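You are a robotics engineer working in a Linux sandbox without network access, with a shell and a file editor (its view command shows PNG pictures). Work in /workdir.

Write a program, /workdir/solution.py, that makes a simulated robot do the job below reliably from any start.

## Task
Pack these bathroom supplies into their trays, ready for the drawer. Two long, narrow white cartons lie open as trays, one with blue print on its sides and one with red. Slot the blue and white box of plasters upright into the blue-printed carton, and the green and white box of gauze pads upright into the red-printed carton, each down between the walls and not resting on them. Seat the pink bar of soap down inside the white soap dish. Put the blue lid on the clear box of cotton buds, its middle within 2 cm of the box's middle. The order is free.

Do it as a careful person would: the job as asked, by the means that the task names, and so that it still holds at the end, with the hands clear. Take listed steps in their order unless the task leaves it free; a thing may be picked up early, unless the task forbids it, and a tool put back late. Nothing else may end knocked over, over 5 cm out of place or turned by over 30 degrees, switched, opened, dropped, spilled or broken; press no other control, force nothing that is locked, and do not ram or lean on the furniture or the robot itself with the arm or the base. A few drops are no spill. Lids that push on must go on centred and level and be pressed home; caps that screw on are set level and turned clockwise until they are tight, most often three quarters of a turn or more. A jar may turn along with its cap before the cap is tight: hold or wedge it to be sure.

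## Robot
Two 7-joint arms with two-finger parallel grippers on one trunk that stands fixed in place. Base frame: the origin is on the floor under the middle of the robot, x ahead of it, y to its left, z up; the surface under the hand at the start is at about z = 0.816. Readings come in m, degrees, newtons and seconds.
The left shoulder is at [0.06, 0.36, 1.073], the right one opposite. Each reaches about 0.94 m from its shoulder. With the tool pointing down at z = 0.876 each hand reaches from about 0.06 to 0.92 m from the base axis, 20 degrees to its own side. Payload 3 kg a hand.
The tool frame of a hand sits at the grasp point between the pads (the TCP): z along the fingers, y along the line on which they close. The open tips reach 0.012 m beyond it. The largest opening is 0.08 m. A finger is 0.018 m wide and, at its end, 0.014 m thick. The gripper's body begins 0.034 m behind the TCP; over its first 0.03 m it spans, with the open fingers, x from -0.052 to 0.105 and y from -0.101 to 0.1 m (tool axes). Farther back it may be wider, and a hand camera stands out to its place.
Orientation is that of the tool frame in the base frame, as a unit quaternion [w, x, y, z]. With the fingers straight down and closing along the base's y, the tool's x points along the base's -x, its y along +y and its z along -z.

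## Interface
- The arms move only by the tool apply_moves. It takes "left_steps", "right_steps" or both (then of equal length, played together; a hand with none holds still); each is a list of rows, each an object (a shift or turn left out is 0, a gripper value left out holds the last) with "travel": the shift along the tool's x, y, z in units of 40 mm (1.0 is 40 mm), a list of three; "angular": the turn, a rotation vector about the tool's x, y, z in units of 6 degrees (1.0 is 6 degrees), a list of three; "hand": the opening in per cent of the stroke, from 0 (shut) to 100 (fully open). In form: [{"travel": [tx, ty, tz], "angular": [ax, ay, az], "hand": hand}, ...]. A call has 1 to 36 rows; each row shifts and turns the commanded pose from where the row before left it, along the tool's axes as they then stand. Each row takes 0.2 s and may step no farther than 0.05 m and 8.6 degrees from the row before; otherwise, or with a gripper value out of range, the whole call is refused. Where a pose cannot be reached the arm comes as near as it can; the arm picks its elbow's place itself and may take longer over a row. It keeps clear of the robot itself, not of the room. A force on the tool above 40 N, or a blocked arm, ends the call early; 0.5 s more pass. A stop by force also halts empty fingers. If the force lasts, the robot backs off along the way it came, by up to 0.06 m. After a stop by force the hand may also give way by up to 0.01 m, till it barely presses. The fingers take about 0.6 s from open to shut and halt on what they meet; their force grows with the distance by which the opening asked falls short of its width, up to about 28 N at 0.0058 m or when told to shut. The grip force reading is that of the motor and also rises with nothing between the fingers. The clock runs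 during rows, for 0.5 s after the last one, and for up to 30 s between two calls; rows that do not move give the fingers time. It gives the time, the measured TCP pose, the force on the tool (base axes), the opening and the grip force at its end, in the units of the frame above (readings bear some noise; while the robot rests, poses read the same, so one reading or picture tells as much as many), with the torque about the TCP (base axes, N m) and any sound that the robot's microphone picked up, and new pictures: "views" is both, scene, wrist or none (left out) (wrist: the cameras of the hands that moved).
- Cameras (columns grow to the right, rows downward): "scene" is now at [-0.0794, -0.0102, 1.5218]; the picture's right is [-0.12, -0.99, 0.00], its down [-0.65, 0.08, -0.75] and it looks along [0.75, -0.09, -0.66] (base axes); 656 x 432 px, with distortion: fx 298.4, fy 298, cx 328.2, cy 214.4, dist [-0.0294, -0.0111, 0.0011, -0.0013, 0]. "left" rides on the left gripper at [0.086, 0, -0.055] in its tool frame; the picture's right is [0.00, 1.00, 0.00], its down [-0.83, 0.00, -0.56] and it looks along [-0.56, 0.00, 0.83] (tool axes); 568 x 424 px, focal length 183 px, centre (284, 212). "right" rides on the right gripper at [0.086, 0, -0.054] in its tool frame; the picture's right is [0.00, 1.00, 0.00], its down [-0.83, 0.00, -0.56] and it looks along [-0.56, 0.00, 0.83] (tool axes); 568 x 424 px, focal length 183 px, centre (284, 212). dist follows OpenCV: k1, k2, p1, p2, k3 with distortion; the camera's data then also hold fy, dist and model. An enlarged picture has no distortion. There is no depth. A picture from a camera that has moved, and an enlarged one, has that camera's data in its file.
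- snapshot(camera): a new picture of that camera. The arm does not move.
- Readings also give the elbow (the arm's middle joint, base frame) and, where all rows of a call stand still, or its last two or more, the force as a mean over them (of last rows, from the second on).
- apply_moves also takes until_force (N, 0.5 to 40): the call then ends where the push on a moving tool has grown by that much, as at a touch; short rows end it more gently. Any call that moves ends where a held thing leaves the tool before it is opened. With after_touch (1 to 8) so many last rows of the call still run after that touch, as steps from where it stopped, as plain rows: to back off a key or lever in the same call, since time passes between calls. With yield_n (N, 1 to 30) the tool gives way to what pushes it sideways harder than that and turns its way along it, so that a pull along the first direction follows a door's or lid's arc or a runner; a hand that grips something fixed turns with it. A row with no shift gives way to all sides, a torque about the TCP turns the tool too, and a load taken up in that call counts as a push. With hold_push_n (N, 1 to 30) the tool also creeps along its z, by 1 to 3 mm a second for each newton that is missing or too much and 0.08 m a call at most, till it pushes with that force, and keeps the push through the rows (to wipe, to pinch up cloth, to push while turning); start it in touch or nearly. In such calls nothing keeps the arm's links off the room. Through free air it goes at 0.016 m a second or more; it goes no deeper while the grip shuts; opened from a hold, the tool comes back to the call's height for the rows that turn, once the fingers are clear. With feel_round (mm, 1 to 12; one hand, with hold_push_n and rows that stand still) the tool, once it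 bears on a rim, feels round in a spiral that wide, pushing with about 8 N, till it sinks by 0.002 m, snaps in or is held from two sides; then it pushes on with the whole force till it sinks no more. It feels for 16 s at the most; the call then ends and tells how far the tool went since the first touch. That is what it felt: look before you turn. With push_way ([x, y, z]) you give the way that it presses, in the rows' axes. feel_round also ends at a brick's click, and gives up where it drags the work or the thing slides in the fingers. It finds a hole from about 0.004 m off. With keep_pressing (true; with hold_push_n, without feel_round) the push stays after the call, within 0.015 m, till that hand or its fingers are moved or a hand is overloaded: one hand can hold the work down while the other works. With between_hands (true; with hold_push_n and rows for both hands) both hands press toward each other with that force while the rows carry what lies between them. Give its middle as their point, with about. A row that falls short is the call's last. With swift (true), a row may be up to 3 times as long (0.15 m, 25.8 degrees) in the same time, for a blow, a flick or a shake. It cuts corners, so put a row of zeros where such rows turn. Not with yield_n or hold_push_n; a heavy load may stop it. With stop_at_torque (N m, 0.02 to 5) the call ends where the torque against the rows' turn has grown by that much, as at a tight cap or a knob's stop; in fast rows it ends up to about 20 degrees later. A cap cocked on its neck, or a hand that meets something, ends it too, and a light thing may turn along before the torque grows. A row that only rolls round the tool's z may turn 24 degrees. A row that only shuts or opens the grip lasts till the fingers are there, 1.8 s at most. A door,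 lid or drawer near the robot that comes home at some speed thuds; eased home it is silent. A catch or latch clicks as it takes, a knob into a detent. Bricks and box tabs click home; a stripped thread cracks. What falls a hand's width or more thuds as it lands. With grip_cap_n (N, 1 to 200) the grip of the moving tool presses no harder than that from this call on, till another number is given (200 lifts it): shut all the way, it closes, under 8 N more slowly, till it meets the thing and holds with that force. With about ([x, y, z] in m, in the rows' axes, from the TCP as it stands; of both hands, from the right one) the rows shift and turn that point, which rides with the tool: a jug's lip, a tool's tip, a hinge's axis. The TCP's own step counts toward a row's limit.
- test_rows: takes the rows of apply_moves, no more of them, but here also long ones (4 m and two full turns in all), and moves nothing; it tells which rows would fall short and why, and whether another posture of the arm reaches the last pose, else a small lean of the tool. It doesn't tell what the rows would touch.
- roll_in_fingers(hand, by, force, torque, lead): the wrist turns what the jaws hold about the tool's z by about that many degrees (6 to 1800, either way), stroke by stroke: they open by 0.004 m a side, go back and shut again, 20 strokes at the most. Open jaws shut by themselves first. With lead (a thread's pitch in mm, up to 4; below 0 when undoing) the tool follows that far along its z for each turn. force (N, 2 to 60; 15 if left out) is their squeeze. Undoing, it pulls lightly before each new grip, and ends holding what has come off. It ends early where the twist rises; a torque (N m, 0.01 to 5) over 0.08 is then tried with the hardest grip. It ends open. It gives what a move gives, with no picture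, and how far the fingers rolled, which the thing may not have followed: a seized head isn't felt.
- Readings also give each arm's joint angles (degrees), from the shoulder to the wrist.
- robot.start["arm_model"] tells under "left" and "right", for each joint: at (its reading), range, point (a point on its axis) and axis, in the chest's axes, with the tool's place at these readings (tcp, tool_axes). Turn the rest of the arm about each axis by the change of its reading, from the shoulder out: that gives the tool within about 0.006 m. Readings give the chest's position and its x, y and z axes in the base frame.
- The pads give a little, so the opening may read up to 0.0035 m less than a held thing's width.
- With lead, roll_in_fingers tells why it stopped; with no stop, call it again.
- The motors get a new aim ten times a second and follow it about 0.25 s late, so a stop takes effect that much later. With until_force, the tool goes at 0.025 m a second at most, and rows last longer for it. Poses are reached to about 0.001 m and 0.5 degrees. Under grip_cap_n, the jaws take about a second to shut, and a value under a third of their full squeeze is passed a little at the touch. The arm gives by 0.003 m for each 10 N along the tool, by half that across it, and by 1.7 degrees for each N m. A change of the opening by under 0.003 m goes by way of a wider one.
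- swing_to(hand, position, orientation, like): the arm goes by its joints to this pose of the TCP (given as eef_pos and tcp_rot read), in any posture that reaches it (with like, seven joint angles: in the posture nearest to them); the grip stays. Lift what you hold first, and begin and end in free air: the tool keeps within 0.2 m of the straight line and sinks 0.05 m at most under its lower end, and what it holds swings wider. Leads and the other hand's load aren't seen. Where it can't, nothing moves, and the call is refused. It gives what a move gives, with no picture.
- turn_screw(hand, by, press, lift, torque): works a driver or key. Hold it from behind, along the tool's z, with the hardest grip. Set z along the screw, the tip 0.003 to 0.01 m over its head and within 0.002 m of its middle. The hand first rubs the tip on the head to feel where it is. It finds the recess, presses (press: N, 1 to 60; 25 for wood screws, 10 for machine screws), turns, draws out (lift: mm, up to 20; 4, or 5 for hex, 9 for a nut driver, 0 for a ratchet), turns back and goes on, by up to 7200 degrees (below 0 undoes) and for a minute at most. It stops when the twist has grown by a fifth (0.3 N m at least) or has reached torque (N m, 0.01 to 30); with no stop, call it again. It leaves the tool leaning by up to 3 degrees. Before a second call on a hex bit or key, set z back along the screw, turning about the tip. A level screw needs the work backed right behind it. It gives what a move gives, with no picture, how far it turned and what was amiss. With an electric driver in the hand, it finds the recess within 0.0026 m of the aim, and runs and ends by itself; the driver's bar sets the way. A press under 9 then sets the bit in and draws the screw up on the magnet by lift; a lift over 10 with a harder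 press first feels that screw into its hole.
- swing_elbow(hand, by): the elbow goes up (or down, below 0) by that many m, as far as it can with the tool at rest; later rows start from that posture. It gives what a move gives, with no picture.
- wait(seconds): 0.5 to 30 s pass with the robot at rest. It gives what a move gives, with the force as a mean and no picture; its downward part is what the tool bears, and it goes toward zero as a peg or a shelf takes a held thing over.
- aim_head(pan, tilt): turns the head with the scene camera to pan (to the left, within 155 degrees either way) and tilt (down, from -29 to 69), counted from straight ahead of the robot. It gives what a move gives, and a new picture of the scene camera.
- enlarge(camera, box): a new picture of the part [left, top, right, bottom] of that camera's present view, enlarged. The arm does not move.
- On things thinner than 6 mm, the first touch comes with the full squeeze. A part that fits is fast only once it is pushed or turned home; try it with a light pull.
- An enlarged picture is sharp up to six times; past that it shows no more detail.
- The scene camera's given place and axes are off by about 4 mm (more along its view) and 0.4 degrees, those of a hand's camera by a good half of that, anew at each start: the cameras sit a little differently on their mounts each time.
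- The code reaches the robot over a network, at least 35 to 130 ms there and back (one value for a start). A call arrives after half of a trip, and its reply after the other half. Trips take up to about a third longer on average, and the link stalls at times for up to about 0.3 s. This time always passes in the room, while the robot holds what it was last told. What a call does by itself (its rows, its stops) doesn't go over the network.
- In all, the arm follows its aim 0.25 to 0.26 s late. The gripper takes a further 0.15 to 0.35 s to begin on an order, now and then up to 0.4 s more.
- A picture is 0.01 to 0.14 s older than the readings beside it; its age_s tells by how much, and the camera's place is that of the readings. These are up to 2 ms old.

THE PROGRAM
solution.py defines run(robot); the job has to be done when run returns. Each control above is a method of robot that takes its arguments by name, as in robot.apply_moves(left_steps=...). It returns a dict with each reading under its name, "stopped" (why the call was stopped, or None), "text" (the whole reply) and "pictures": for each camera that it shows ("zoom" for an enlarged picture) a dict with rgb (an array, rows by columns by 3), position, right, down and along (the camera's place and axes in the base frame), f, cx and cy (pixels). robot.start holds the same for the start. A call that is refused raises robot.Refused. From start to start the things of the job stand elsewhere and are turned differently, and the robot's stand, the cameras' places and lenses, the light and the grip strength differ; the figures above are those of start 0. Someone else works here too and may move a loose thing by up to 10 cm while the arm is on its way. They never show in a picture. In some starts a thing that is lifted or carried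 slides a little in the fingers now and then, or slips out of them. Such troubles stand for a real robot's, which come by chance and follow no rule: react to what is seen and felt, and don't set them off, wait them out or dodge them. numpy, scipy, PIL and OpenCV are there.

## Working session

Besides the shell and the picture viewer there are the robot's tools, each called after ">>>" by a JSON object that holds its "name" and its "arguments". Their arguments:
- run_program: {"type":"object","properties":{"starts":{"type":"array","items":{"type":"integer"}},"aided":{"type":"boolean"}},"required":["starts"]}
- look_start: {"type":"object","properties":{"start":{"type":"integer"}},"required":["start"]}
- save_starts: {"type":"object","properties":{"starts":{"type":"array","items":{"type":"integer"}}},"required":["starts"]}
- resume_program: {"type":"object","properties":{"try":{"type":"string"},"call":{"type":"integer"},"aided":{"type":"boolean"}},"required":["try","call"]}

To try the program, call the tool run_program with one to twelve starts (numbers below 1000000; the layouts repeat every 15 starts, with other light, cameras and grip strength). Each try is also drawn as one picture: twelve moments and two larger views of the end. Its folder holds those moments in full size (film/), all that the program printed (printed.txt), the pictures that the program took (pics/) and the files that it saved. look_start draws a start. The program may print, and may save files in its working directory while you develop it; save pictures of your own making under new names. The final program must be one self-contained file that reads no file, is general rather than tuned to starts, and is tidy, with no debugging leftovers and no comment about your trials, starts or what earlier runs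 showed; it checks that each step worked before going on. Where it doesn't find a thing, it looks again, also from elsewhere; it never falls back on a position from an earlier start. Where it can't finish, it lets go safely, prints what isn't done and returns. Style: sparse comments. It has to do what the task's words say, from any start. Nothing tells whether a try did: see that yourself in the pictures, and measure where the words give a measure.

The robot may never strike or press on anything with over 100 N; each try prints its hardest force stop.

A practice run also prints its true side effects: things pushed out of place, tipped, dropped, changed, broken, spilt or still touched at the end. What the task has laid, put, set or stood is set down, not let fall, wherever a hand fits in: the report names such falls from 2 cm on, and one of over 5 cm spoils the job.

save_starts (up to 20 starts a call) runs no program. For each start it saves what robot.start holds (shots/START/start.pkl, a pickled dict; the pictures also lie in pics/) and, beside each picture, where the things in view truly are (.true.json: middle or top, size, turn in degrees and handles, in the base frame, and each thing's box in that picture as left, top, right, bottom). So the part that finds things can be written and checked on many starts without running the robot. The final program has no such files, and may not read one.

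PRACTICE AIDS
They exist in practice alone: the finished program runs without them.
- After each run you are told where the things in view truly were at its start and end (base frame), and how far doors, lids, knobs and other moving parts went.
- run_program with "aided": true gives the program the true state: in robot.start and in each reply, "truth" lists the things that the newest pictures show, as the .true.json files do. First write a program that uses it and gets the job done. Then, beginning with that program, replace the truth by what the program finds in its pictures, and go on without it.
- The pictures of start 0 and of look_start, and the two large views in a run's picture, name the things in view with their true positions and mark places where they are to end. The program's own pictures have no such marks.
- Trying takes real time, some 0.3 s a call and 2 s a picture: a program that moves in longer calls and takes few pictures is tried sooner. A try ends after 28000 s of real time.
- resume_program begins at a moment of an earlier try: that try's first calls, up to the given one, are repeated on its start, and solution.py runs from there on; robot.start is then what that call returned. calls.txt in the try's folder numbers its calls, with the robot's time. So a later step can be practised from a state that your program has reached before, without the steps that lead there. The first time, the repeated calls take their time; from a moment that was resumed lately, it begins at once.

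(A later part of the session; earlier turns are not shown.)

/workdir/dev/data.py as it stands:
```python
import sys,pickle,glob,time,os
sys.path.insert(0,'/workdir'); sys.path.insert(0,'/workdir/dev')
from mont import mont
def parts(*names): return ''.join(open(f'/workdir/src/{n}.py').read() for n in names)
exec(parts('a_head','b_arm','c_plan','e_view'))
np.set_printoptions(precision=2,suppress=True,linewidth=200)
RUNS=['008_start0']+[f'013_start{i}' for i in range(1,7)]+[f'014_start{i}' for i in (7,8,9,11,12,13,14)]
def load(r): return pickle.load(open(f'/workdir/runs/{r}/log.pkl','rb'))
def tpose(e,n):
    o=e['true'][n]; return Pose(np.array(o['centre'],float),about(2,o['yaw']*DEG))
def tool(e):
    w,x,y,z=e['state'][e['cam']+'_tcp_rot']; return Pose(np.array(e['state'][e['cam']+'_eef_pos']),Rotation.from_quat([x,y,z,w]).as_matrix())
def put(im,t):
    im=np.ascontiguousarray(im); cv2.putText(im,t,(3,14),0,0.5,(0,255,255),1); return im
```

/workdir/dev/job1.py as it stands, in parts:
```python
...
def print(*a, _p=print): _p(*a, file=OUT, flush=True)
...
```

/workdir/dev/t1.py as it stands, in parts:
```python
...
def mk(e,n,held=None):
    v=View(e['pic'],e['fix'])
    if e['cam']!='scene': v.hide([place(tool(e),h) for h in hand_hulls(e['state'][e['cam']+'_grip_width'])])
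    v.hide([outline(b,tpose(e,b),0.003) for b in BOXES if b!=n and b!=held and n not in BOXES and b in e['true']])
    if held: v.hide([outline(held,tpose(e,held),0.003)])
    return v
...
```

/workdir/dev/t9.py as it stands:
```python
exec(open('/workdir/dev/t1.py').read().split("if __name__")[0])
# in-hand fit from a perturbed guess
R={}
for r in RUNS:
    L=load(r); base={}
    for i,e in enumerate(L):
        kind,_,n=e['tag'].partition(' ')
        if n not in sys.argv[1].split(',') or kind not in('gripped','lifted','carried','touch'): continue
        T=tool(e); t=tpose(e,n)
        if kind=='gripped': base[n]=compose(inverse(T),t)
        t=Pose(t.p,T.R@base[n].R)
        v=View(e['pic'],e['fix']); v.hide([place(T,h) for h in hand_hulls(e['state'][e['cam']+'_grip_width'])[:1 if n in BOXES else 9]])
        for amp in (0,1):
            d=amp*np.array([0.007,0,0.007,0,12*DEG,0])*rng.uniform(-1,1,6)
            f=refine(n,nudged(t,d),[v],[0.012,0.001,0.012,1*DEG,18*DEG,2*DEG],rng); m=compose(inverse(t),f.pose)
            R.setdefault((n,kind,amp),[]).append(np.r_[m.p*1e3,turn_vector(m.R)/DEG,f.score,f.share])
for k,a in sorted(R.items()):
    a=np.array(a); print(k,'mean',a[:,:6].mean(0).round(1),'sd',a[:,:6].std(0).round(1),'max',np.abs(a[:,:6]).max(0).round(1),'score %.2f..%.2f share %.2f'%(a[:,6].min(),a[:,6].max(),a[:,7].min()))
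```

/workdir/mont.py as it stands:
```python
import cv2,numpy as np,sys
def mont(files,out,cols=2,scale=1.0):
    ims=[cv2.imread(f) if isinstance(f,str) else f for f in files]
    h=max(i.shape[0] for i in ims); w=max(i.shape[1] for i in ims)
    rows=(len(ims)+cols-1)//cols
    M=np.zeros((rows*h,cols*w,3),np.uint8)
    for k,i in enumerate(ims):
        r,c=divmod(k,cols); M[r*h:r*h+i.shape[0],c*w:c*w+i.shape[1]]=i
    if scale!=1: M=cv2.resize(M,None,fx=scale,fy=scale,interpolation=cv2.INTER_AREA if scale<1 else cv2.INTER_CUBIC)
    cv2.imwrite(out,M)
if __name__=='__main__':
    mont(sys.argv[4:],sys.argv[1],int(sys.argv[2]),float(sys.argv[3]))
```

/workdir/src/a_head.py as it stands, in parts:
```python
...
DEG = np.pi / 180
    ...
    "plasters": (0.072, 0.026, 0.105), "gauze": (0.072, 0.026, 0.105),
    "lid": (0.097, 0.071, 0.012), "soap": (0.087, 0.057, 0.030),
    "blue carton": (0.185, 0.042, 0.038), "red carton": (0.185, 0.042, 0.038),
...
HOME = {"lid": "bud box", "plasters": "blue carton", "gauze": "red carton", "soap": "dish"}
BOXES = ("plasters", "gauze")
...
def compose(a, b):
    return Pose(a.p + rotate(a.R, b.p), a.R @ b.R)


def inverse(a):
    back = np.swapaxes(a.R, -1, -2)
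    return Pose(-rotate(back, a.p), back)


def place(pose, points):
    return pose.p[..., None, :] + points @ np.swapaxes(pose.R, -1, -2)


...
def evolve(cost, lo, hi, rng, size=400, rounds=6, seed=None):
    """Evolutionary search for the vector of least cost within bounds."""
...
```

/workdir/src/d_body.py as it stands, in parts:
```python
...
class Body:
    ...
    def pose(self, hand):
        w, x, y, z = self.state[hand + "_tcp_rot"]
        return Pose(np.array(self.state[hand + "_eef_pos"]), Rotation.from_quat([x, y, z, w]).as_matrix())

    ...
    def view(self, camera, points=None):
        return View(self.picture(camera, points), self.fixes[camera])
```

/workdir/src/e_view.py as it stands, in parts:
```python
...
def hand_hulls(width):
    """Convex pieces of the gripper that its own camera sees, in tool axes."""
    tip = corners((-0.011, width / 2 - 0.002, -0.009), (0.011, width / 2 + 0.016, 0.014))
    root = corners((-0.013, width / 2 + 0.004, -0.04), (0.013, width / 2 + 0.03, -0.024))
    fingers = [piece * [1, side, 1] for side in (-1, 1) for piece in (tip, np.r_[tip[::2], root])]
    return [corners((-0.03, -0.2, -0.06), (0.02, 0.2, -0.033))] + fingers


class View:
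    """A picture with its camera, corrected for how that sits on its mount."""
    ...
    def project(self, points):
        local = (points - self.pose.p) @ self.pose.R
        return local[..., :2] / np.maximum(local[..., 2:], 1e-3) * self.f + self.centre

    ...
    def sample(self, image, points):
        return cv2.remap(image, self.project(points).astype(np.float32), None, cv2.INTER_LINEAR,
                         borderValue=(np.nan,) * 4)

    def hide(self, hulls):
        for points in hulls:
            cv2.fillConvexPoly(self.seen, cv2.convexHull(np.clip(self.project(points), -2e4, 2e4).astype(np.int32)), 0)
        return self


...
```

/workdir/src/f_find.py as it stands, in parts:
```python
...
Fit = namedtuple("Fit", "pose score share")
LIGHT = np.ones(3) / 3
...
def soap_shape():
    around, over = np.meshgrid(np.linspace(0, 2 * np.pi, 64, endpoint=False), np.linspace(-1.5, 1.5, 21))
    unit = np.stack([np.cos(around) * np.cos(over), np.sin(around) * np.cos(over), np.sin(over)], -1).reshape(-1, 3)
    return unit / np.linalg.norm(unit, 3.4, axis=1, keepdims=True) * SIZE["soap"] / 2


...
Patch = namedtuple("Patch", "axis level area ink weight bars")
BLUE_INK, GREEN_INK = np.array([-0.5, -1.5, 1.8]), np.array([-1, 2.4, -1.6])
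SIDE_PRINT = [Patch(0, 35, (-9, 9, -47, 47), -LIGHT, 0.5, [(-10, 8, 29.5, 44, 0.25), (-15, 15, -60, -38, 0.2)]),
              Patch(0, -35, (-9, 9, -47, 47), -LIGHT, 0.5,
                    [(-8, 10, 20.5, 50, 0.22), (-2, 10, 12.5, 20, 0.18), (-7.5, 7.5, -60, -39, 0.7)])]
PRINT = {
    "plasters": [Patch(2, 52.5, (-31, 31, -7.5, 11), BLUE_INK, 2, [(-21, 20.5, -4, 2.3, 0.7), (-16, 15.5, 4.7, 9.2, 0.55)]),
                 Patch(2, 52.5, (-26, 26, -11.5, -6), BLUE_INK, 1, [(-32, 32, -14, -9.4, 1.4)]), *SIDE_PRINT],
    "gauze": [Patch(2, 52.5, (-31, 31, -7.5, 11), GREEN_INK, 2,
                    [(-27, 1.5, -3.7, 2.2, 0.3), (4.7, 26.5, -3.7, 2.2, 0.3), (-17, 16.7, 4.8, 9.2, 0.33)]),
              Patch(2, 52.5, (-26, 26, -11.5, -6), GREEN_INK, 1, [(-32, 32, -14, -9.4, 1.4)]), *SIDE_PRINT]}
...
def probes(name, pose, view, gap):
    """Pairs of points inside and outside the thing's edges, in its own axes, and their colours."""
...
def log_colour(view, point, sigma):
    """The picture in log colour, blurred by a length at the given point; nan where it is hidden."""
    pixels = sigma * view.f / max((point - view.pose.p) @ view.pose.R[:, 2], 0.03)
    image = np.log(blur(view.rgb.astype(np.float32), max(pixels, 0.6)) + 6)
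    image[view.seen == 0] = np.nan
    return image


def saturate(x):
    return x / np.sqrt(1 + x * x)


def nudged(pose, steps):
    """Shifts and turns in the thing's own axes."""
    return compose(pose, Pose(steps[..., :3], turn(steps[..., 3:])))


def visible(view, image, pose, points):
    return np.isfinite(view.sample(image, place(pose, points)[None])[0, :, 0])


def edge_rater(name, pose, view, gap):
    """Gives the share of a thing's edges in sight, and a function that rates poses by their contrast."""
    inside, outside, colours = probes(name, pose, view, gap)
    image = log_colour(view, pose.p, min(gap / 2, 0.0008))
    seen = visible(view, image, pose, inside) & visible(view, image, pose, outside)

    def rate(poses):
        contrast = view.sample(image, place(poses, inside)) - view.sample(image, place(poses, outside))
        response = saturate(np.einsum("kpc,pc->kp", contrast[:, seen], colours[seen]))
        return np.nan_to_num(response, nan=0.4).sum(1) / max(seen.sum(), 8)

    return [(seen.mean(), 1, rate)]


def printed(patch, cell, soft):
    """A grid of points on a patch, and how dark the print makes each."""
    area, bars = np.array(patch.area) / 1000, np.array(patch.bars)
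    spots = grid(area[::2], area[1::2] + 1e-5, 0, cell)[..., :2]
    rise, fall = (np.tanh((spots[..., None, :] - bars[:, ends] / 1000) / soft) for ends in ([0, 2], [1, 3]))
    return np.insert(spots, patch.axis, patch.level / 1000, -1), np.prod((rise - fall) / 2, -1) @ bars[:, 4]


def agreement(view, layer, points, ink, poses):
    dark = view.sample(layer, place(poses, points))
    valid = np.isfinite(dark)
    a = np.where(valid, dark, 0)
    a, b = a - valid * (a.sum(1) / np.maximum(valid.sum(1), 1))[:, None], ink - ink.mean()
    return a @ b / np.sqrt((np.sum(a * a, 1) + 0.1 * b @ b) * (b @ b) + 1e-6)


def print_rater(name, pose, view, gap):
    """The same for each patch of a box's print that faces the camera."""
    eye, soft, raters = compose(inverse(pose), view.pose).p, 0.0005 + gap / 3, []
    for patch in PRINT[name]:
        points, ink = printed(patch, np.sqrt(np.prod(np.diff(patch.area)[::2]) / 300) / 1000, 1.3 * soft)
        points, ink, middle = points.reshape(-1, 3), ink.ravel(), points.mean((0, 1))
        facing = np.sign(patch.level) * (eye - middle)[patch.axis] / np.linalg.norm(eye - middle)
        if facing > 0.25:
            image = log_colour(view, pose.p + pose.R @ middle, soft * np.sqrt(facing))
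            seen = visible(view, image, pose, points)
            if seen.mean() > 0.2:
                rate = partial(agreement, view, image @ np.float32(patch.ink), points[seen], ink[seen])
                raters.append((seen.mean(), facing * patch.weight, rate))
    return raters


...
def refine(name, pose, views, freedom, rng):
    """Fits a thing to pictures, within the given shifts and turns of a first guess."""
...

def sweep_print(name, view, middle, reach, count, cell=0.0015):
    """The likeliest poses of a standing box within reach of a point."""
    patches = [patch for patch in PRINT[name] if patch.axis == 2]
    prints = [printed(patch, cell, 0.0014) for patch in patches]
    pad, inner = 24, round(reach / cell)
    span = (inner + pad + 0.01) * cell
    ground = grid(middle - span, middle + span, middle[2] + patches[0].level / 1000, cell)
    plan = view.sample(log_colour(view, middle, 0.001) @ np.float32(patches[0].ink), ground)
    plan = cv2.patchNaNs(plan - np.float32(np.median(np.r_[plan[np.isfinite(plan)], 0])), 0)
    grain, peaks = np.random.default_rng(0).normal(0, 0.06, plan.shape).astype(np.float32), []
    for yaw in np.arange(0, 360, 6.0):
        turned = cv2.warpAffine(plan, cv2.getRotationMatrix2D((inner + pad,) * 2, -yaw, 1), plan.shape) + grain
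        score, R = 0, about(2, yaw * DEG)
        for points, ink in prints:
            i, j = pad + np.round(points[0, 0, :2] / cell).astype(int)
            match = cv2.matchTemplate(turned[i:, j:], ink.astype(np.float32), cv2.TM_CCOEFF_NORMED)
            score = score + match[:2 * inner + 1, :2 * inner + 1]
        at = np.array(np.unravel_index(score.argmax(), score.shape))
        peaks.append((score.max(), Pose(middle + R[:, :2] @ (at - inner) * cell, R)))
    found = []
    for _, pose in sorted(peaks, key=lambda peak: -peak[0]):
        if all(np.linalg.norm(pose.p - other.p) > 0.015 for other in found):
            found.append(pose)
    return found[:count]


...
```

```bash
cd /workdir && cat > dev/t10.py <<'E'
exec(open('/workdir/dev/t1.py').read().split("if __name__")[0])
for r in RUNS:
    L=load(r); out=[]
    for e in L:
        kind,_,n=e['tag'].partition(' ')
        if n in BOXES and kind in('touch','after','final'):
            o=e['true'][n]; t=tpose(e,n); c=tpose(e,HOME[n]); s=f"{kind[0]} {n[0]} tilt {o.get('tilt')} y {((t.p-c.p)@c.R)[1]*1e3:.0f} z {t.p[2]:.3f}"
            if kind=='final':
                f=refine(n,t,[mk(e,n)],[.012,.012,0,0,0,.05],rng); s+=f" top {((f.pose.p-t.p)@c.R*1e3)[1]:.1f} {f.score:.2f}"
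            out.append(s)
    print(r[-2:],' | '.join(out))
E
python3 dev/t10.py; tail -5 runs/013_start3/out.txt
```

```text
t0 t g tilt 0 y 1 z 0.872 | a g tilt 0 y 0 z 0.871 | t p tilt 0 y -1 z 0.872 | a p tilt 0 y -1 z 0.871 | f p tilt 0 y -1 z 0.871 top -0.3 0.86 | f g tilt 0 y 0 z 0.871 top 0.7 0.82
t1 t g tilt 1 y 1 z 0.872 | a g tilt 0 y 0 z 0.871 | t p tilt 1 y 0 z 0.872 | a p tilt 0 y 0 z 0.871 | f p tilt 0 y 0 z 0.871 top -1.3 0.88 | f g tilt 0 y 0 z 0.871 top -0.8 0.86
t2 t g tilt 0 y 0 z 0.872 | a g tilt 0 y -1 z 0.871 | t p tilt 1 y -1 z 0.872 | a p tilt 0 y -1 z 0.871 | f p tilt 0 y -1 z 0.871 top -0.7 0.77 | f g tilt 0 y -1 z 0.871 top 0.6 0.69
t3 t g tilt 0 y -1 z 0.872 | a g tilt 0 y -1 z 0.871 | t p tilt 0 y 1 z 0.872 | a p tilt 0 y 1 z 0.871 | f p tilt 0 y 1 z 0.871 top -0.6 0.81 | f g tilt 0 y -1 z 0.871 top 0.6 0.63
t4 t g tilt 0 y 1 z 0.872 | a g tilt 0 y 1 z 0.871 | t p tilt 0 y 1 z 0.872 | a p tilt 0 y 0 z 0.871 | f p tilt 0 y 0 z 0.871 top 1.7 0.71 | f g tilt 0 y 1 z 0.871 top 1.0 0.57
t5 t g tilt 0 y 1 z 0.872 | a g tilt 0 y 1 z 0.871 | t p tilt 0 y 0 z 0.872 | a p tilt 0 y 0 z 0.871 | f p tilt 0 y 0 z 0.871 top -0.3 0.87 | f g tilt 0 y 1 z 0.871 top -0.5 0.83
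t6 t g tilt 0 y 1 z 0.872 | a g tilt 0 y 1 z 0.871 | t p tilt 0 y -1 z 0.872 | a p tilt 0 y -1 z 0.871 | f p tilt 0 y -1 z 0.871 top 0.1 0.82 | f g tilt 0 y 1 z 0.871 top 1.7 0.59
t7 t g tilt 0 y 1 z 0.872 | a g tilt 0 y 1 z 0.871 | t p tilt 0 y 1 z 0.872 | a p tilt 0 y 1 z 0.871 | f p tilt 0 y 1 z 0.871 top 0.5 0.86 | f g tilt 0 y 1 z 0.871 top -0.9 0.85
t8 t g tilt 0 y -1 z 0.872 | a g tilt 0 y -2 z 0.871 | t p tilt 1 y 0 z 0.872 | a p tilt 0 y 1 z 0.871 | f p tilt 0 y 1 z 0.871 top 0.6 0.88 | f g tilt 0 y -2 z 0.871 top -1.1 0.80
t9 t g tilt 0 y -1 z 0.872 | a g tilt 0 y -1 z 0.871 | t p tilt 0 y 0 z 0.872 | a p tilt 0 y 0 z 0.871 | f p tilt 0 y 0 z 0.871 top -0.6 0.87 | f g tilt 0 y -1 z 0.871 top -0.9 0.85
11 t g tilt 0 y -1 z 0.872 | a g tilt 0 y -1 z 0.871 | t p tilt 0 y -1 z 0.872 | a p tilt 0 y 0 z 0.871 | f p tilt 0 y 0 z 0.871 top -0.7 0.87 | f g tilt 0 y -1 z 0.871 top -0.7 0.83
12 t g tilt 0 y -1 z 0.872 | a g tilt 0 y -1 z 0.871 | t p tilt 0 y -1 z 0.872 | a p tilt 0 y -1 z 0.871 | f p tilt 0 y -1 z 0.871 top -0.4 0.88 | f g tilt 0 y -1 z 0.871 top -0.7 0.85
13 t g tilt 1 y -0 z 0.872 | a g tilt 0 y -0 z 0.871 | t p tilt 0 y 0 z 0.872 | a p tilt 0 y 1 z 0.871 | f p tilt 0 y 1 z 0.871 top 0.1 0.86 | f g tilt 0 y -0 z 0.871 top 0.1 0.82
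14 t g tilt 0 y 0 z 0.872 | a g tilt 0 y 0 z 0.871 | t p tilt 0 y 1 z 0.872 | a p tilt 0 y 1 z 0.871 | f p tilt 0 y 1 z 0.871 top -0.3 0.88 | f g tilt 0 y 0 z 0.871 top -0.3 0.85
   stop seat plasters stopped in row 16 (left hand): the force on the tool changed by as much as was asked; the commanded pose now lies on the row's line, as far along as t
   touch t 215.8 err [ 0.4  0.6 -0. ] F [0.3, 0.2, 1.0] w 0.0225
   in hand touch [ 0.5  0.6 -0.5] yaw 0.6 tilt 0
   opened t 217.6 err [ 0.4  0.6 -0. ] F [0.3, 0.9, 0.1] w 0.0478
   RESULT plasters [-1.  1. 36.] 1 tilt 0 z 0.871
```

```bash
cd /workdir && sed -i 's/^for r in RUNS:/for r in RUNS[7:]:/' dev/t9.py && sed -i "s/^for k,a in sorted(R.items()):/for k,a in sorted(R.items()):\n    if os.environ.get('V'): print(np.array(a))/" dev/t9.py && V=1 python3 dev/t9.py plasters | head -60; cat > dev/t11.py <<'E'
exec(open('/workdir/dev/t1.py').read().split("if __name__")[0])
ims=[]
for r,n in (('014_start7','plasters'),('014_start8','gauze'),('014_start9','soap'),('014_start11','soap')):
    L=load(r); e=[e for e in L if e['tag']=='gripped '+n][0]; t=tpose(e,n); v=View(e['pic'],e['fix']); im=cv2.resize((v.rgb*1.3).clip(0,255).astype(np.uint8)[...,::-1],None,fx=1.3,fy=1.3)
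    if n in BOXES:
        for p in PRINT[n]:
            if p.axis==0 and np.sign(p.level)*compose(inverse(t),v.pose).p[0]<0: continue
            for b in p.bars:
                c=np.insert(np.array([[b[0],b[2]],[b[1],b[2]],[b[1],b[3]],[b[0],b[3]]]),p.axis,p.level,1)/1000
                cv2.polylines(im,[(v.project(place(t,c))*1.3).astype(np.int32)],True,(0,0,255),1)
    else:
        for p in v.project(place(t,probes(n,t,v,0)[0])): cv2.circle(im,tuple((p*1.3).astype(int).tolist()),2,(0,255,0),-1)
    ims.append(im)
mont(ims,'view/a.png',2,1)
E
python3 dev/t11.py
```

```text
[[-1.74 -0.08 -2.38  0.47 -1.44 -0.28  0.77  0.85]
 [-2.83 -0.04 -2.8  -0.55  4.35 -1.16  0.74  0.97]
 [ 1.71 -0.48 -9.9   0.9   8.44 -1.99  0.59  1.  ]
 [ 1.29 -0.04 -2.47  0.58  1.32 -1.14  0.76  0.88]
 [-0.61  1.16 -6.57  1.02 -4.53 -1.78  0.4   1.  ]
 [ 0.5   0.16 -4.39  1.01 -4.93  0.47  0.74  0.91]
 [-0.27  0.24 -1.92  0.54  0.91 -1.01  0.75  1.  ]]
('plasters', 'carried', 0) mean [-0.3  0.1 -4.3  0.6  0.6 -1. ] sd [1.5 0.5 2.7 0.5 4.4 0.8] max [2.8 1.2 9.9 1.  8.4 2. ] score 0.40..0.77 share 0.85
[[ -1.68   0.27  -2.75   0.95  -1.66  -0.28   0.77   0.86]
 [  5.99   1.14 -14.45   1.18  28.04  -2.69   0.79   1.  ]
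 [  0.97  -0.1   -6.15   1.46  10.59  -1.47   0.77   1.  ]
 [  4.07  -0.98  -9.18  -0.78  21.71   2.33   0.81   1.  ]
 [ -1.33   0.48  -6.98   0.25  -5.33  -2.43   0.41   1.  ]
 [  0.35   0.01  -4.91   1.01  -5.56   1.03   0.73   0.93]
 [ -0.39  -0.02  -1.34   0.16   0.86  -0.3    0.75   0.98]]
('plasters', 'carried', 1) mean [ 1.1  0.1 -6.5  0.6  7.  -0.5] sd [ 2.7  0.6  4.   0.7 12.5  1.7] max [ 6.   1.1 14.5  1.5 28.   2.7] score 0.41..0.81 share 0.86
[[-2.52 -0.03 -2.89  0.2  -1.06 -0.44  0.82  0.86]
 [-0.04 -0.37 -2.02 -1.05  0.59 -0.64  0.8   0.86]
 [ 1.71 -0.27 -2.39  0.52  0.68  0.03  0.65  0.91]
 [-0.09 -0.14 -3.77  1.31 -2.33  1.63  0.45  0.94]
 [-2.05 -0.2  -3.52  0.98 -0.61 -0.61  0.78  0.93]
 [-4.49  0.13 -3.29  0.77  1.4  -0.72  0.8   0.78]
 [ 0.2   0.28 -2.12  0.02  0.71 -0.96  0.78  0.98]]
('plasters', 'gripped', 0) mean [-1.  -0.1 -2.9  0.4 -0.1 -0.2] sd [1.9 0.2 0.6 0.7 1.2 0.8] max [4.5 0.4 3.8 1.3 2.3 1.6] score 0.45..0.82 share 0.78
[[ -4.7    0.47  -3.9    0.79  -0.38   0.99   0.8    0.87]
 [  0.25   0.26  -2.56  -0.29   1.06  -0.62   0.79   0.89]
 [  2.12  -0.46  -3.3    0.45   1.57  -0.39   0.64   0.96]
 [  4.36  -0.15  -7.89   1.     5.12   2.41   0.45   1.  ]
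 [ -1.74  -0.6   -3.13   0.41  -0.55  -0.49   0.78   0.92]
 [  3.63   1.13  13.87  -0.9  -14.19   0.54   0.89   0.98]
 [  0.41   0.2   -2.54  -0.     1.09  -1.1    0.77   1.  ]]
('plasters', 'gripped', 1) mean [ 0.6  0.1 -1.3  0.2 -0.9  0.2] sd [2.9 0.5 6.4 0.6 5.7 1.1] max [ 4.7  1.1 13.9  1.  14.2  2.4] score 0.45..0.89 share 0.87
[[-1.27 -0.78 -2.2  -0.   -1.79 -0.32  0.81  0.86]
 [ 0.45 -0.66 -2.98 -0.82  1.13 -0.85  0.78  0.89]
 [ 1.63  0.39 -1.91  0.45  0.68  0.03  0.64  0.91]
 [-1.84  0.57 -0.22  0.81 -3.5   0.24  0.52  0.87]
 [-0.68 -0.18 -2.5   0.84 -1.18 -0.26  0.78  0.93]
 [-2.77 -1.01 -2.88  0.76 -0.73 -0.46  0.82  0.81]
 [ 0.28 -0.1  -1.47  0.1   0.4  -0.77  0.77  0.97]]
('plasters', 'lifted', 0) mean [-0.6 -0.3 -2.   0.3 -0.7 -0.3] sd [1.4 0.6 0.9 0.6 1.5 0.4] max [2.8 1.  3.  0.8 3.5 0.9] score 0.52..0.82 share 0.81
[[ -0.84  -0.58  -2.02   0.27  -1.88  -0.04   0.81   0.86]
 [  0.91  -0.09  -3.79  -0.11   1.96  -1.25   0.77   0.93]
 [  2.19  -0.07  -2.87   0.07   1.66  -0.43   0.63   0.96]
 [  7.48  -0.04 -11.46   1.25   8.13   1.18   0.44   1.  ]
 [ -1.97  -0.15  -5.24   1.06  -2.57  -1.2    0.71   1.  ]
 [  1.63   0.57   8.83  -0.91 -16.41   0.58   0.82   1.  ]
 [  6.36   0.29 -11.13   1.27   5.63   1.66   0.5    1.  ]]
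('plasters', 'lifted', 1) mean [ 2.2 -0.  -4.   0.4 -0.5  0.1] sd [3.2 0.3 6.3 0.8 7.4 1. ] max [ 7.5  0.6 11.5  1.3 16.4  1.7] score 0.44..0.82 share 0.86
[[-11.76   0.34  -2.55   0.89   6.07  -1.55   0.79   0.75]
 [  0.74  -0.26  -3.65  -0.62   2.09  -1.25   0.71   0.92]
 [  6.8   -0.93  -9.43   0.8    6.96  -2.65   0.63   1.  ]
 [  3.73   0.65  -2.42   0.58   0.75  -1.13   0.71   0.83]
 [ -9.74  -1.13  -2.98  -0.93   6.87  -1.72   0.42   0.81]
 [ -8.34  -0.23  -2.35  -0.22   4.76  -0.9    0.8    0.71]
 [  3.02  -0.01  -1.72  -0.1   -0.78  -1.08   0.71   0.93]]
('plasters', 'touch', 0) mean [-2.2 -0.2 -3.6  0.1  3.8 -1.5] sd [7.  0.6 2.4 0.7 2.9 0.5] max [11.8  1.1  9.4  0.9  7.   2.7] score 0.42..0.80 share 0.71
[[ -8.15   0.38   5.62  -1.28 -22.53   2.06   0.91   0.98]
 [  0.7   -0.37  -3.43  -0.77   1.67  -1.19   0.72   0.91]
 [  6.87  -0.74  -9.5    1.03   6.98  -2.65   0.63   1.  ]
 [  4.67   1.42  10.14  -0.44  22.02  -1.86   0.75   0.93]
```

View /workdir/view/a.png

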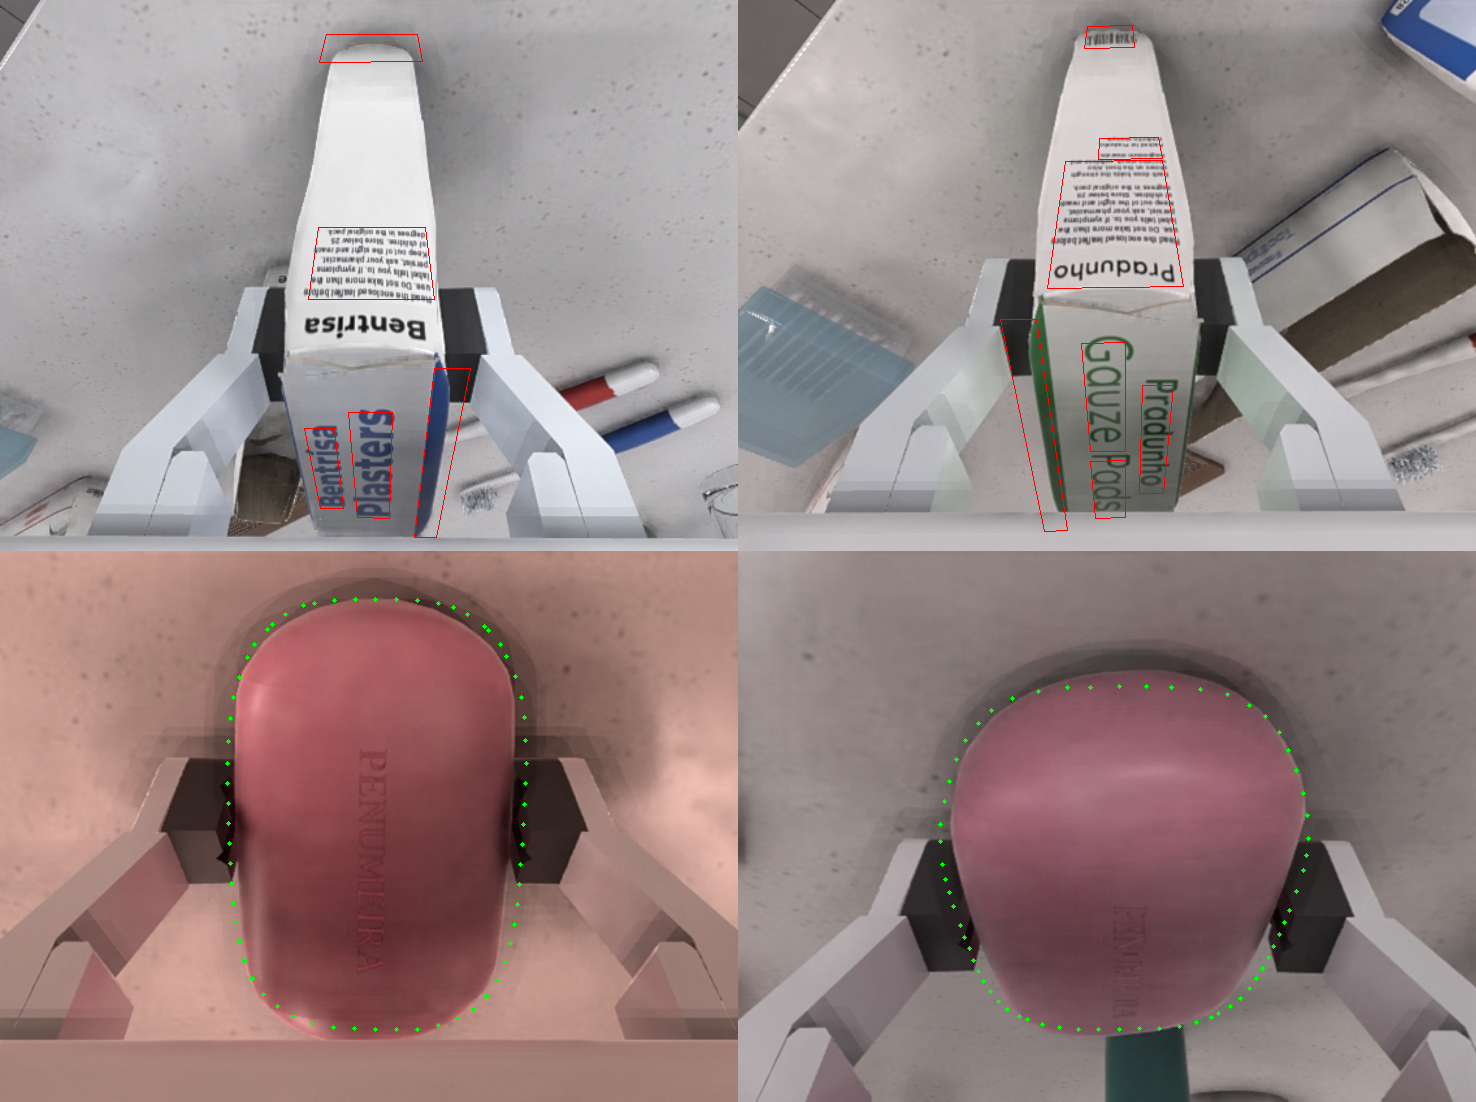

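```bash
cd /workdir && cat > dev/t12.py <<'E'
exec(open('/workdir/dev/t1.py').read().split("if __name__")[0])
from scipy.optimize import minimize
D=[]
for r in RUNS:
    for e in load(r):
        if e['tag'] in('hover soap','gripped soap','above soap','after soap') and not e['true']['soap'].get('tilt',0)>2:
            v=View(e['pic'],e['fix']); v.hide([place(tool(e),h) for h in hand_hulls(e['state'][e['cam']+'_grip_width'])]); D.append((v,tpose(e,'soap'),log_colour(v,tpose(e,'soap').p,0.0006)))
def shape(x):
    around, over = np.meshgrid(np.linspace(0, 2 * np.pi, 64, endpoint=False), np.linspace(-1.5, 1.5, 21))
    u = np.stack([np.cos(around) * np.cos(over), np.sin(around) * np.cos(over), np.sin(over)], -1).reshape(-1, 3)
    n=np.linalg.norm(np.c_[np.linalg.norm(u[:,:2],x[3],axis=1),u[:,2]],x[4],axis=1,keepdims=True)
    return u/n*x[:3]/2000
def f(x):
    SHAPES['soap']=(shape(x),4*PINK); S=[]
    for v,t,im in D:
        i,o,c=probes('soap',t,v,0.0012); S.append(np.nanmean(saturate(np.sum((v.sample(im,place(t,i)[None])-v.sample(im,place(t,o)[None]))[0]*c,1))))
    return -np.mean(S)
x0=np.array([87,57,30,3.4,3.4]); print(len(D),f(x0))
r=minimize(f,x0,method='Nelder-Mead',options=dict(maxfev=250,initial_simplex=x0+np.r_[np.zeros((1,5)),np.diag([1.5,-1.5,1.5,1,-1])])); print(r.x,r.fun)
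E
python3 dev/t12.py
```

```text
52 -0.5425266167493766
[86.89 55.34 30.47  3.27  3.76] -0.5766906148024081
```

```bash
cd /workdir && python3 - <<'E'
s=open('src/a_head.py').read().replace('(0.087, 0.057, 0.030)','(0.087, 0.0555, 0.030)'); open('src/a_head.py','w').write(s)
s=open('src/f_find.py').read()
s=s.replace('unit, 3.4,','unit, 3.5,')
s=s.replace('''[Patch(0, 35, (-9, 9, -47, 47), -LIGHT, 0.5, [(-10, 8, 29.5, 44, 0.25), (-15, 15, -60, -38, 0.2)]),
              Patch(0, -35, (-9, 9, -47, 47), -LIGHT, 0.5,
                    [(-8, 10, 20.5, 50, 0.22), (-2, 10, 12.5, 20, 0.18), (-7.5, 7.5, -60, -39, 0.7)])]''','''[Patch(0, 35, (-10, 10, -20, 52), -LIGHT, 0.6, [(-9.5, 8, 29.5, 50.5, 0.25)]),
              Patch(0, -35, (-10, 10, -20, 52), -LIGHT, 0.6, [(-8, 9.5, 20.5, 50, 0.22), (-2, 9.5, 12.5, 20, 0.18)])]''')
a=s.index('def print_rater'); b=s.index('def sweep_print')
s=s[:a]+'''def print_rater(name, pose, view, gap, before):
    """The same for each patch of a box's print that faces the camera, or for its looks in an earlier view."""
    sights = [(view, pose)] + ([before] if before else [])
    eye, soft, raters = compose(inverse(sights[-1][1]), sights[-1][0].pose).p, 0.0005 + gap / 3, []
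    for patch in PRINT[name]:
        points, ink = printed(patch, np.sqrt(np.prod(np.diff(patch.area)[::2]) / 400) / 1000, 1.3 * soft)
        points, ink, middle = points.reshape(-1, 3), ink.ravel(), points.mean((0, 1))
        facing = np.sign(patch.level) * (eye - middle)[patch.axis] / np.linalg.norm(eye - middle)
        if facing < 0.25:
            continue
        layers = [log_colour(v, p.p + p.R @ middle, soft * np.sqrt(facing)) @ np.float32(patch.ink) for v, p in sights]
        darks = [v.sample(layer, place(p, points)[None])[0] for (v, p), layer in zip(sights, layers)]
        seen = np.isfinite(darks[-1])
        if seen.mean() > 0.2:
            rate = partial(agreement, view, layers[0], points[seen], (darks[-1] if before else ink)[seen])
            raters.append((seen.mean(), facing * patch.weight, rate))
    return raters


def rater(name, pose, views, gap, before=None):
    parts = [part for view in views for part in (
        print_rater(name, pose, view, gap, before) if name in BOXES else edge_rater(name, pose, view, gap))]
    seen, whole = (1e-9 + sum(share ** k * weight for share, weight, _ in parts) for k in (1, 0))
    return seen / whole * bool(parts), lambda poses: sum(
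        (share * weight / seen * rate(poses) for share, weight, rate in parts), np.zeros(len(poses.p)))


def refine(name, pose, views, freedom, rng, before=None):
    """Fits a thing to pictures, within the given shifts and turns of a first guess."""
    freedom = np.array(freedom, float)
    for gap, scale in ((0.003, 1), (0.0015, 0.3), (0.0007, 0.12)):
        _, rate = rater(name, pose, views, gap, before)
        steps, _ = evolve(lambda s: -rate(nudged(pose, s)), -freedom * scale, freedom * scale, rng,
                          300 if scale == 1 else 100, 6)
        pose = nudged(pose, steps)
    share, rate = rater(name, pose, views, 0.0018, before)
    return Fit(pose, rate(nudged(pose, np.zeros((1, 6))))[0], share)


'''+s[b:]
s=s.replace('''def visible(view, image, pose, points):
    return np.isfinite(view.sample(image, place(pose, points)[None])[0, :, 0])


''','').replace('''    seen = visible(view, image, pose, inside) & visible(view, image, pose, outside)
''','''    seen = np.isfinite(view.sample(image, place(pose, np.array([inside, outside])))).all((0, 2))
''')
open('src/f_find.py','w').write(s)
s=open('dev/t9.py').read().replace("        for amp in (0,1):","        if kind=='gripped': ref=(v,t)\n        if kind=='gripped': continue\n        for amp in (0,1):").replace("2*DEG],rng)","2*DEG],rng,ref)").replace("RUNS[7:]","RUNS[:1]+RUNS[7:]"); open('dev/t9.py','w').write(s)
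E
python3 dev/t9.py plasters,gauze & python3 dev/t9.py soap; wait
```

```text
('soap', 'carried', 0) mean [ 1.6  0.1 -1.6 -0.6 -0.8 -0.6] sd [2.1 0.9 0.9 0.5 3.3 0.8] max [6.4 1.4 2.8 1.4 6.6 2.4] score 0.58..0.75 share 0.44
('soap', 'carried', 1) mean [ 1.6  0.1 -1.5 -0.  -0.9 -0.6] sd [2.  0.8 0.6 0.6 3.5 1. ] max [6.3 1.3 2.7 1.  6.6 2.8] score 0.56..0.75 share 0.42
('soap', 'lifted', 0) mean [ 0.6 -0.1 -2.8 -0.4  1.1 -0.2] sd [2.2 0.5 2.3 0.9 6.2 1.2] max [ 3.6  0.7  8.5  1.4 15.5  2.2] score 0.47..0.69 share 0.44
('soap', 'lifted', 1) mean [ 0.7 -0.1 -2.2 -0.5  2.  -0.1] sd [1.4 0.4 3.2 0.3 5.3 1.2] max [ 2.6  0.7 10.1  1.  12.6  2.6] score 0.47..0.69 share 0.44
('soap', 'touch', 0) mean [ 1.5  0.3 -1.6 -0.5 -0.5 -0.7] sd [2.1 0.7 0.7 0.6 3.4 0.8] max [6.1 1.4 2.6 1.3 6.4 2.4] score 0.55..0.73 share 0.44
('soap', 'touch', 1) mean [ 1.   0.3 -1.4 -0.5 -1.  -0.6] sd [1.3 0.8 0.9 0.6 2.4 1.1] max [2.9 1.5 3.  1.2 4.6 2.9] score 0.57..0.73 share 0.44
('gauze', 'carried', 0) mean [-1.7 -0.1  0.8  0.1  3.2 -0.5] sd [3.5 0.6 3.6 0.5 5.9 0.9] max [10.6  1.   9.7  1.  17.8  2.3] score 0.39..0.91 share 0.74
('gauze', 'carried', 1) mean [-0.3 -0.  -0.3  0.2  0.9 -0.1] sd [1.  0.5 1.2 0.6 1.8 1.1] max [2.2 0.9 3.5 1.1 5.5 2.5] score 0.39..0.91 share 0.74
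('gauze', 'lifted', 0) mean [-0.1  0.1  0.3  0.3  0.1 -0. ] sd [0.3 0.5 0.3 0.3 0.2 0.1] max [0.8 1.  0.8 0.8 0.6 0.3] score 0.93..0.95 share 0.74
('gauze', 'lifted', 1) mean [-0.2 -0.   0.3  0.2  0.1  0. ] sd [0.3 0.4 0.4 0.3 0.3 0.1] max [0.8 0.8 0.9 0.7 0.8 0.2] score 0.93..0.95 share 0.74
('gauze', 'touch', 0) mean [-1.9 -0.1  0.2  0.2  3.  -0.3] sd [6.  0.5 3.5 0.5 6.  0.7] max [11.4  0.9  8.8  1.  17.4  1.5] score 0.38..0.87 share 0.74
('gauze', 'touch', 1) mean [-1.3 -0.4  0.7 -0.   2.9  0.2] sd [5.2 0.5 3.2 0.4 5.7 0.9] max [ 9.6  1.   8.2  0.6 15.8  2.2] score 0.38..0.87 share 0.74
('plasters', 'carried', 0) mean [-0.2  0.3  0.3  0.  -0.1 -0.2] sd [0.7 0.5 0.2 0.3 0.4 0.5] max [1.6 0.9 0.7 0.5 0.7 1.3] score 0.59..0.93 share 0.74
('plasters', 'carried', 1) mean [-0.   0.3  0.3  0.  -0.2 -0.3] sd [1.1 0.5 0.3 0.4 0.8 0.6] max [2.6 1.1 0.9 0.8 2.1 1.2] score 0.58..0.93 share 0.74
('plasters', 'lifted', 0) mean [ 0.1  0.1  0.4  0.2 -0.1 -0. ] sd [0.5 0.7 0.4 0.3 0.3 0.1] max [1.1 1.1 0.8 0.7 0.5 0.1] score 0.89..0.95 share 0.74
('plasters', 'lifted', 1) mean [-0.  -0.   0.3  0.1 -0.  -0.2] sd [0.8 0.4 0.5 0.6 0.5 0.3] max [1.5 0.6 1.  1.  0.9 0.6] score 0.88..0.95 share 0.74
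('plasters', 'touch', 0) mean [-0.8  0.2 -0.2 -0.   0.2 -0.4] sd [2.6 0.5 0.6 0.5 1.4 0.6] max [4.1 0.8 1.  1.  2.7 1.3] score 0.59..0.91 share 0.74
('plasters', 'touch', 1) mean [-0.6  0.2 -0.1 -0.   0.1 -0.4] sd [2.4 0.4 0.5 0.3 1.4 0.6] max [3.4 0.8 1.  0.6 2.8 1.5] score 0.59..0.91 share 0.74
```

```bash
cd /workdir && python3 - <<'E'
s=open('src/f_find.py').read()
a=s.index('def agreement'); b=s.index('def print_rater')
s=s[:a]+'''def agreement(view, layer, points, ink, poses):
    """Correlation of the picture with the ink, but for shading that changes with height."""
    dark = view.sample(layer, place(poses, points))
    valid = np.isfinite(dark)
    dark = np.where(valid, dark, (np.nansum(dark, 1) / np.maximum(valid.sum(1), 1))[:, None])
    shading = np.vander(30 * points[:, 2], 4)
    a, b = (x - x @ np.linalg.pinv(shading, 1e-6).T @ shading.T for x in (dark, ink))
    return a @ b / np.sqrt((np.sum(a * a, 1) + 0.1 * b @ b) * (b @ b) + 1e-6)


'''+s[b:]
open('src/f_find.py','w').write(s)
E
sed -i 's/^RUNS=.*/&\nif os.environ.get("R"): RUNS=[r for r in RUNS if r[-1] not in "2346" or r[-2]=="1"]/' dev/data.py
python3 dev/t9.py plasters,gauze & R=1 python3 dev/t1.py above,hover,after,final plasters,gauze,soap; wait
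```

```text
('gauze', 'carried', 0) mean [-0.2 -0.2 -0.2  0.   0.7 -0. ] sd [0.7 0.6 0.9 0.4 1.1 0.9] max [1.2 1.1 2.6 0.6 3.5 1.9] score 0.41..0.91 share 0.74
('gauze', 'carried', 1) mean [-0.1 -0.3 -0.1 -0.1  0.6 -0. ] sd [0.8 0.5 0.8 0.5 1.  0.9] max [1.4 0.8 2.1 1.  2.8 2.3] score 0.41..0.91 share 0.74
('gauze', 'lifted', 0) mean [-0.  -0.1  0.3  0.1  0.   0. ] sd [0.3 0.5 0.3 0.2 0.2 0.1] max [0.6 1.  0.7 0.5 0.4 0.2] score 0.93..0.95 share 0.74
('gauze', 'lifted', 1) mean [-0.1 -0.2  0.2  0.   0.1 -0. ] sd [0.4 0.4 0.3 0.2 0.3 0.2] max [0.9 0.8 0.7 0.3 0.7 0.3] score 0.92..0.95 share 0.74
('gauze', 'touch', 0) mean [-0.4 -0.  -0.3  0.1  0.7 -0.3] sd [1.1 0.6 0.8 0.6 1.  0.9] max [2.5 1.3 2.3 1.2 3.  2.3] score 0.36..0.90 share 0.74
('gauze', 'touch', 1) mean [ 0.1 -0.3 -0.8  0.1  0.9 -0.2] sd [1.  0.6 2.3 0.7 1.9 0.6] max [1.9 1.1 6.8 1.4 5.7 1.5] score 0.36..0.90 share 0.74
('plasters', 'carried', 0) mean [-0.1  0.3  0.3  0.  -0.2 -0.2] sd [0.6 0.7 0.2 0.3 0.2 0.4] max [1.4 1.3 0.8 0.5 0.6 0.9] score 0.55..0.93 share 0.74
('plasters', 'carried', 1) mean [ 0.   0.2  0.4 -0.1 -0.3 -0.2] sd [0.9 0.6 0.2 0.6 0.4 0.6] max [2.1 1.2 0.7 1.1 1.  1. ] score 0.54..0.93 share 0.74
('plasters', 'lifted', 0) mean [ 0.1 -0.1  0.4 -0.  -0.2 -0. ] sd [0.3 0.7 0.4 0.2 0.2 0.1] max [0.7 0.9 0.8 0.3 0.5 0.3] score 0.84..0.95 share 0.74
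('plasters', 'lifted', 1) mean [ 0.  -0.2  0.3 -0.2 -0.1 -0.1] sd [0.3 0.5 0.4 0.5 0.1 0.2] max [0.5 1.  1.  0.9 0.4 0.4] score 0.83..0.95 share 0.74
('plasters', 'touch', 0) mean [-0.2  0.4  0.1  0.2 -0.1 -0.2] sd [0.7 0.5 0.3 0.3 0.2 0.3] max [1.9 1.1 0.5 0.7 0.6 0.8] score 0.54..0.93 share 0.74
('plasters', 'touch', 1) mean [-0.1  0.3  0.1  0.1 -0.1 -0.2] sd [0.7 0.3 0.4 0.3 0.3 0.4] max [1.7 0.8 0.8 0.6 0.7 0.9] score 0.54..0.93 share 0.74
('above', 'plasters') mean [-0.15 -0.22 -0.4 ] sd [0.75 0.45 0.23] max [1.73 0.78 0.73] score 0.84..0.87 share 1.00 rival 0.60 t 0.7
('above', 'gauze') mean [-0.31 -0.33  0.2 ] sd [0.64 0.4  0.22] max [1.35 0.96 0.52] score 0.76..0.86 share 1.00 rival 0.71 t 0.7
('above', 'soap') mean [ 0.04 -0.24 -0.17] sd [0.84 0.52 0.52] max [1.41 1.13 1.38] score 0.72..0.74 share 1.00 rival 0.27 t 0.2
('hover', 'soap') mean [ 0.06 -0.1  -0.42] sd [1.11 0.58 0.5 ] max [1.73 0.88 0.93] score 0.71..0.75 share 1.00 rival 0.00 t 0.0
('after', 'soap') mean [ 0.8   0.19 -0.43] sd [0.85 0.82 0.6 ] max [2.11 2.18 1.25] score 0.70..0.76 share 1.00 rival 0.00 t 0.0
('hover', 'gauze') mean [-0.25 -0.27  0.24] sd [0.62 0.54 0.24] max [1.26 1.23 0.65] score 0.78..0.82 share 1.00 rival 0.00 t 0.3
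('after', 'gauze') mean [-0.02 -0.2   0.21] sd [0.53 0.5  0.18] max [1.34 1.07 0.39] score 0.76..0.81 share 1.00 rival 0.00 t 0.3
('hover', 'plasters') mean [-0.29 -0.15 -0.22] sd [0.66 0.34 0.2 ] max [1.22 0.71 0.53] score 0.80..0.85 share 1.00 rival 0.00 t 0.3
('after', 'plasters') mean [-0.27  0.02 -0.22] sd [0.67 0.45 0.21] max [1.29 0.82 0.51] score 0.74..0.83 share 1.00 rival 0.00 t 0.3
('final', 'plasters') mean [-0.19 -0.13 -0.4 ] sd [0.71 0.6  0.17] max [1.83 1.26 0.74] score 0.85..0.88 share 1.00 rival 0.57 t 0.7
('final', 'gauze') mean [ 0.05 -0.15  0.07] sd [0.7  0.72 0.21] max [1.66 1.16 0.39] score 0.81..0.86 share 1.00 rival 0.48 t 0.7
('final', 'soap') mean [ 0.58  0.06 -0.36] sd [0.8  0.6  0.81] max [1.98 1.3  1.5 ] score 0.69..0.74 share 1.00 rival 0.33 t 0.2
```

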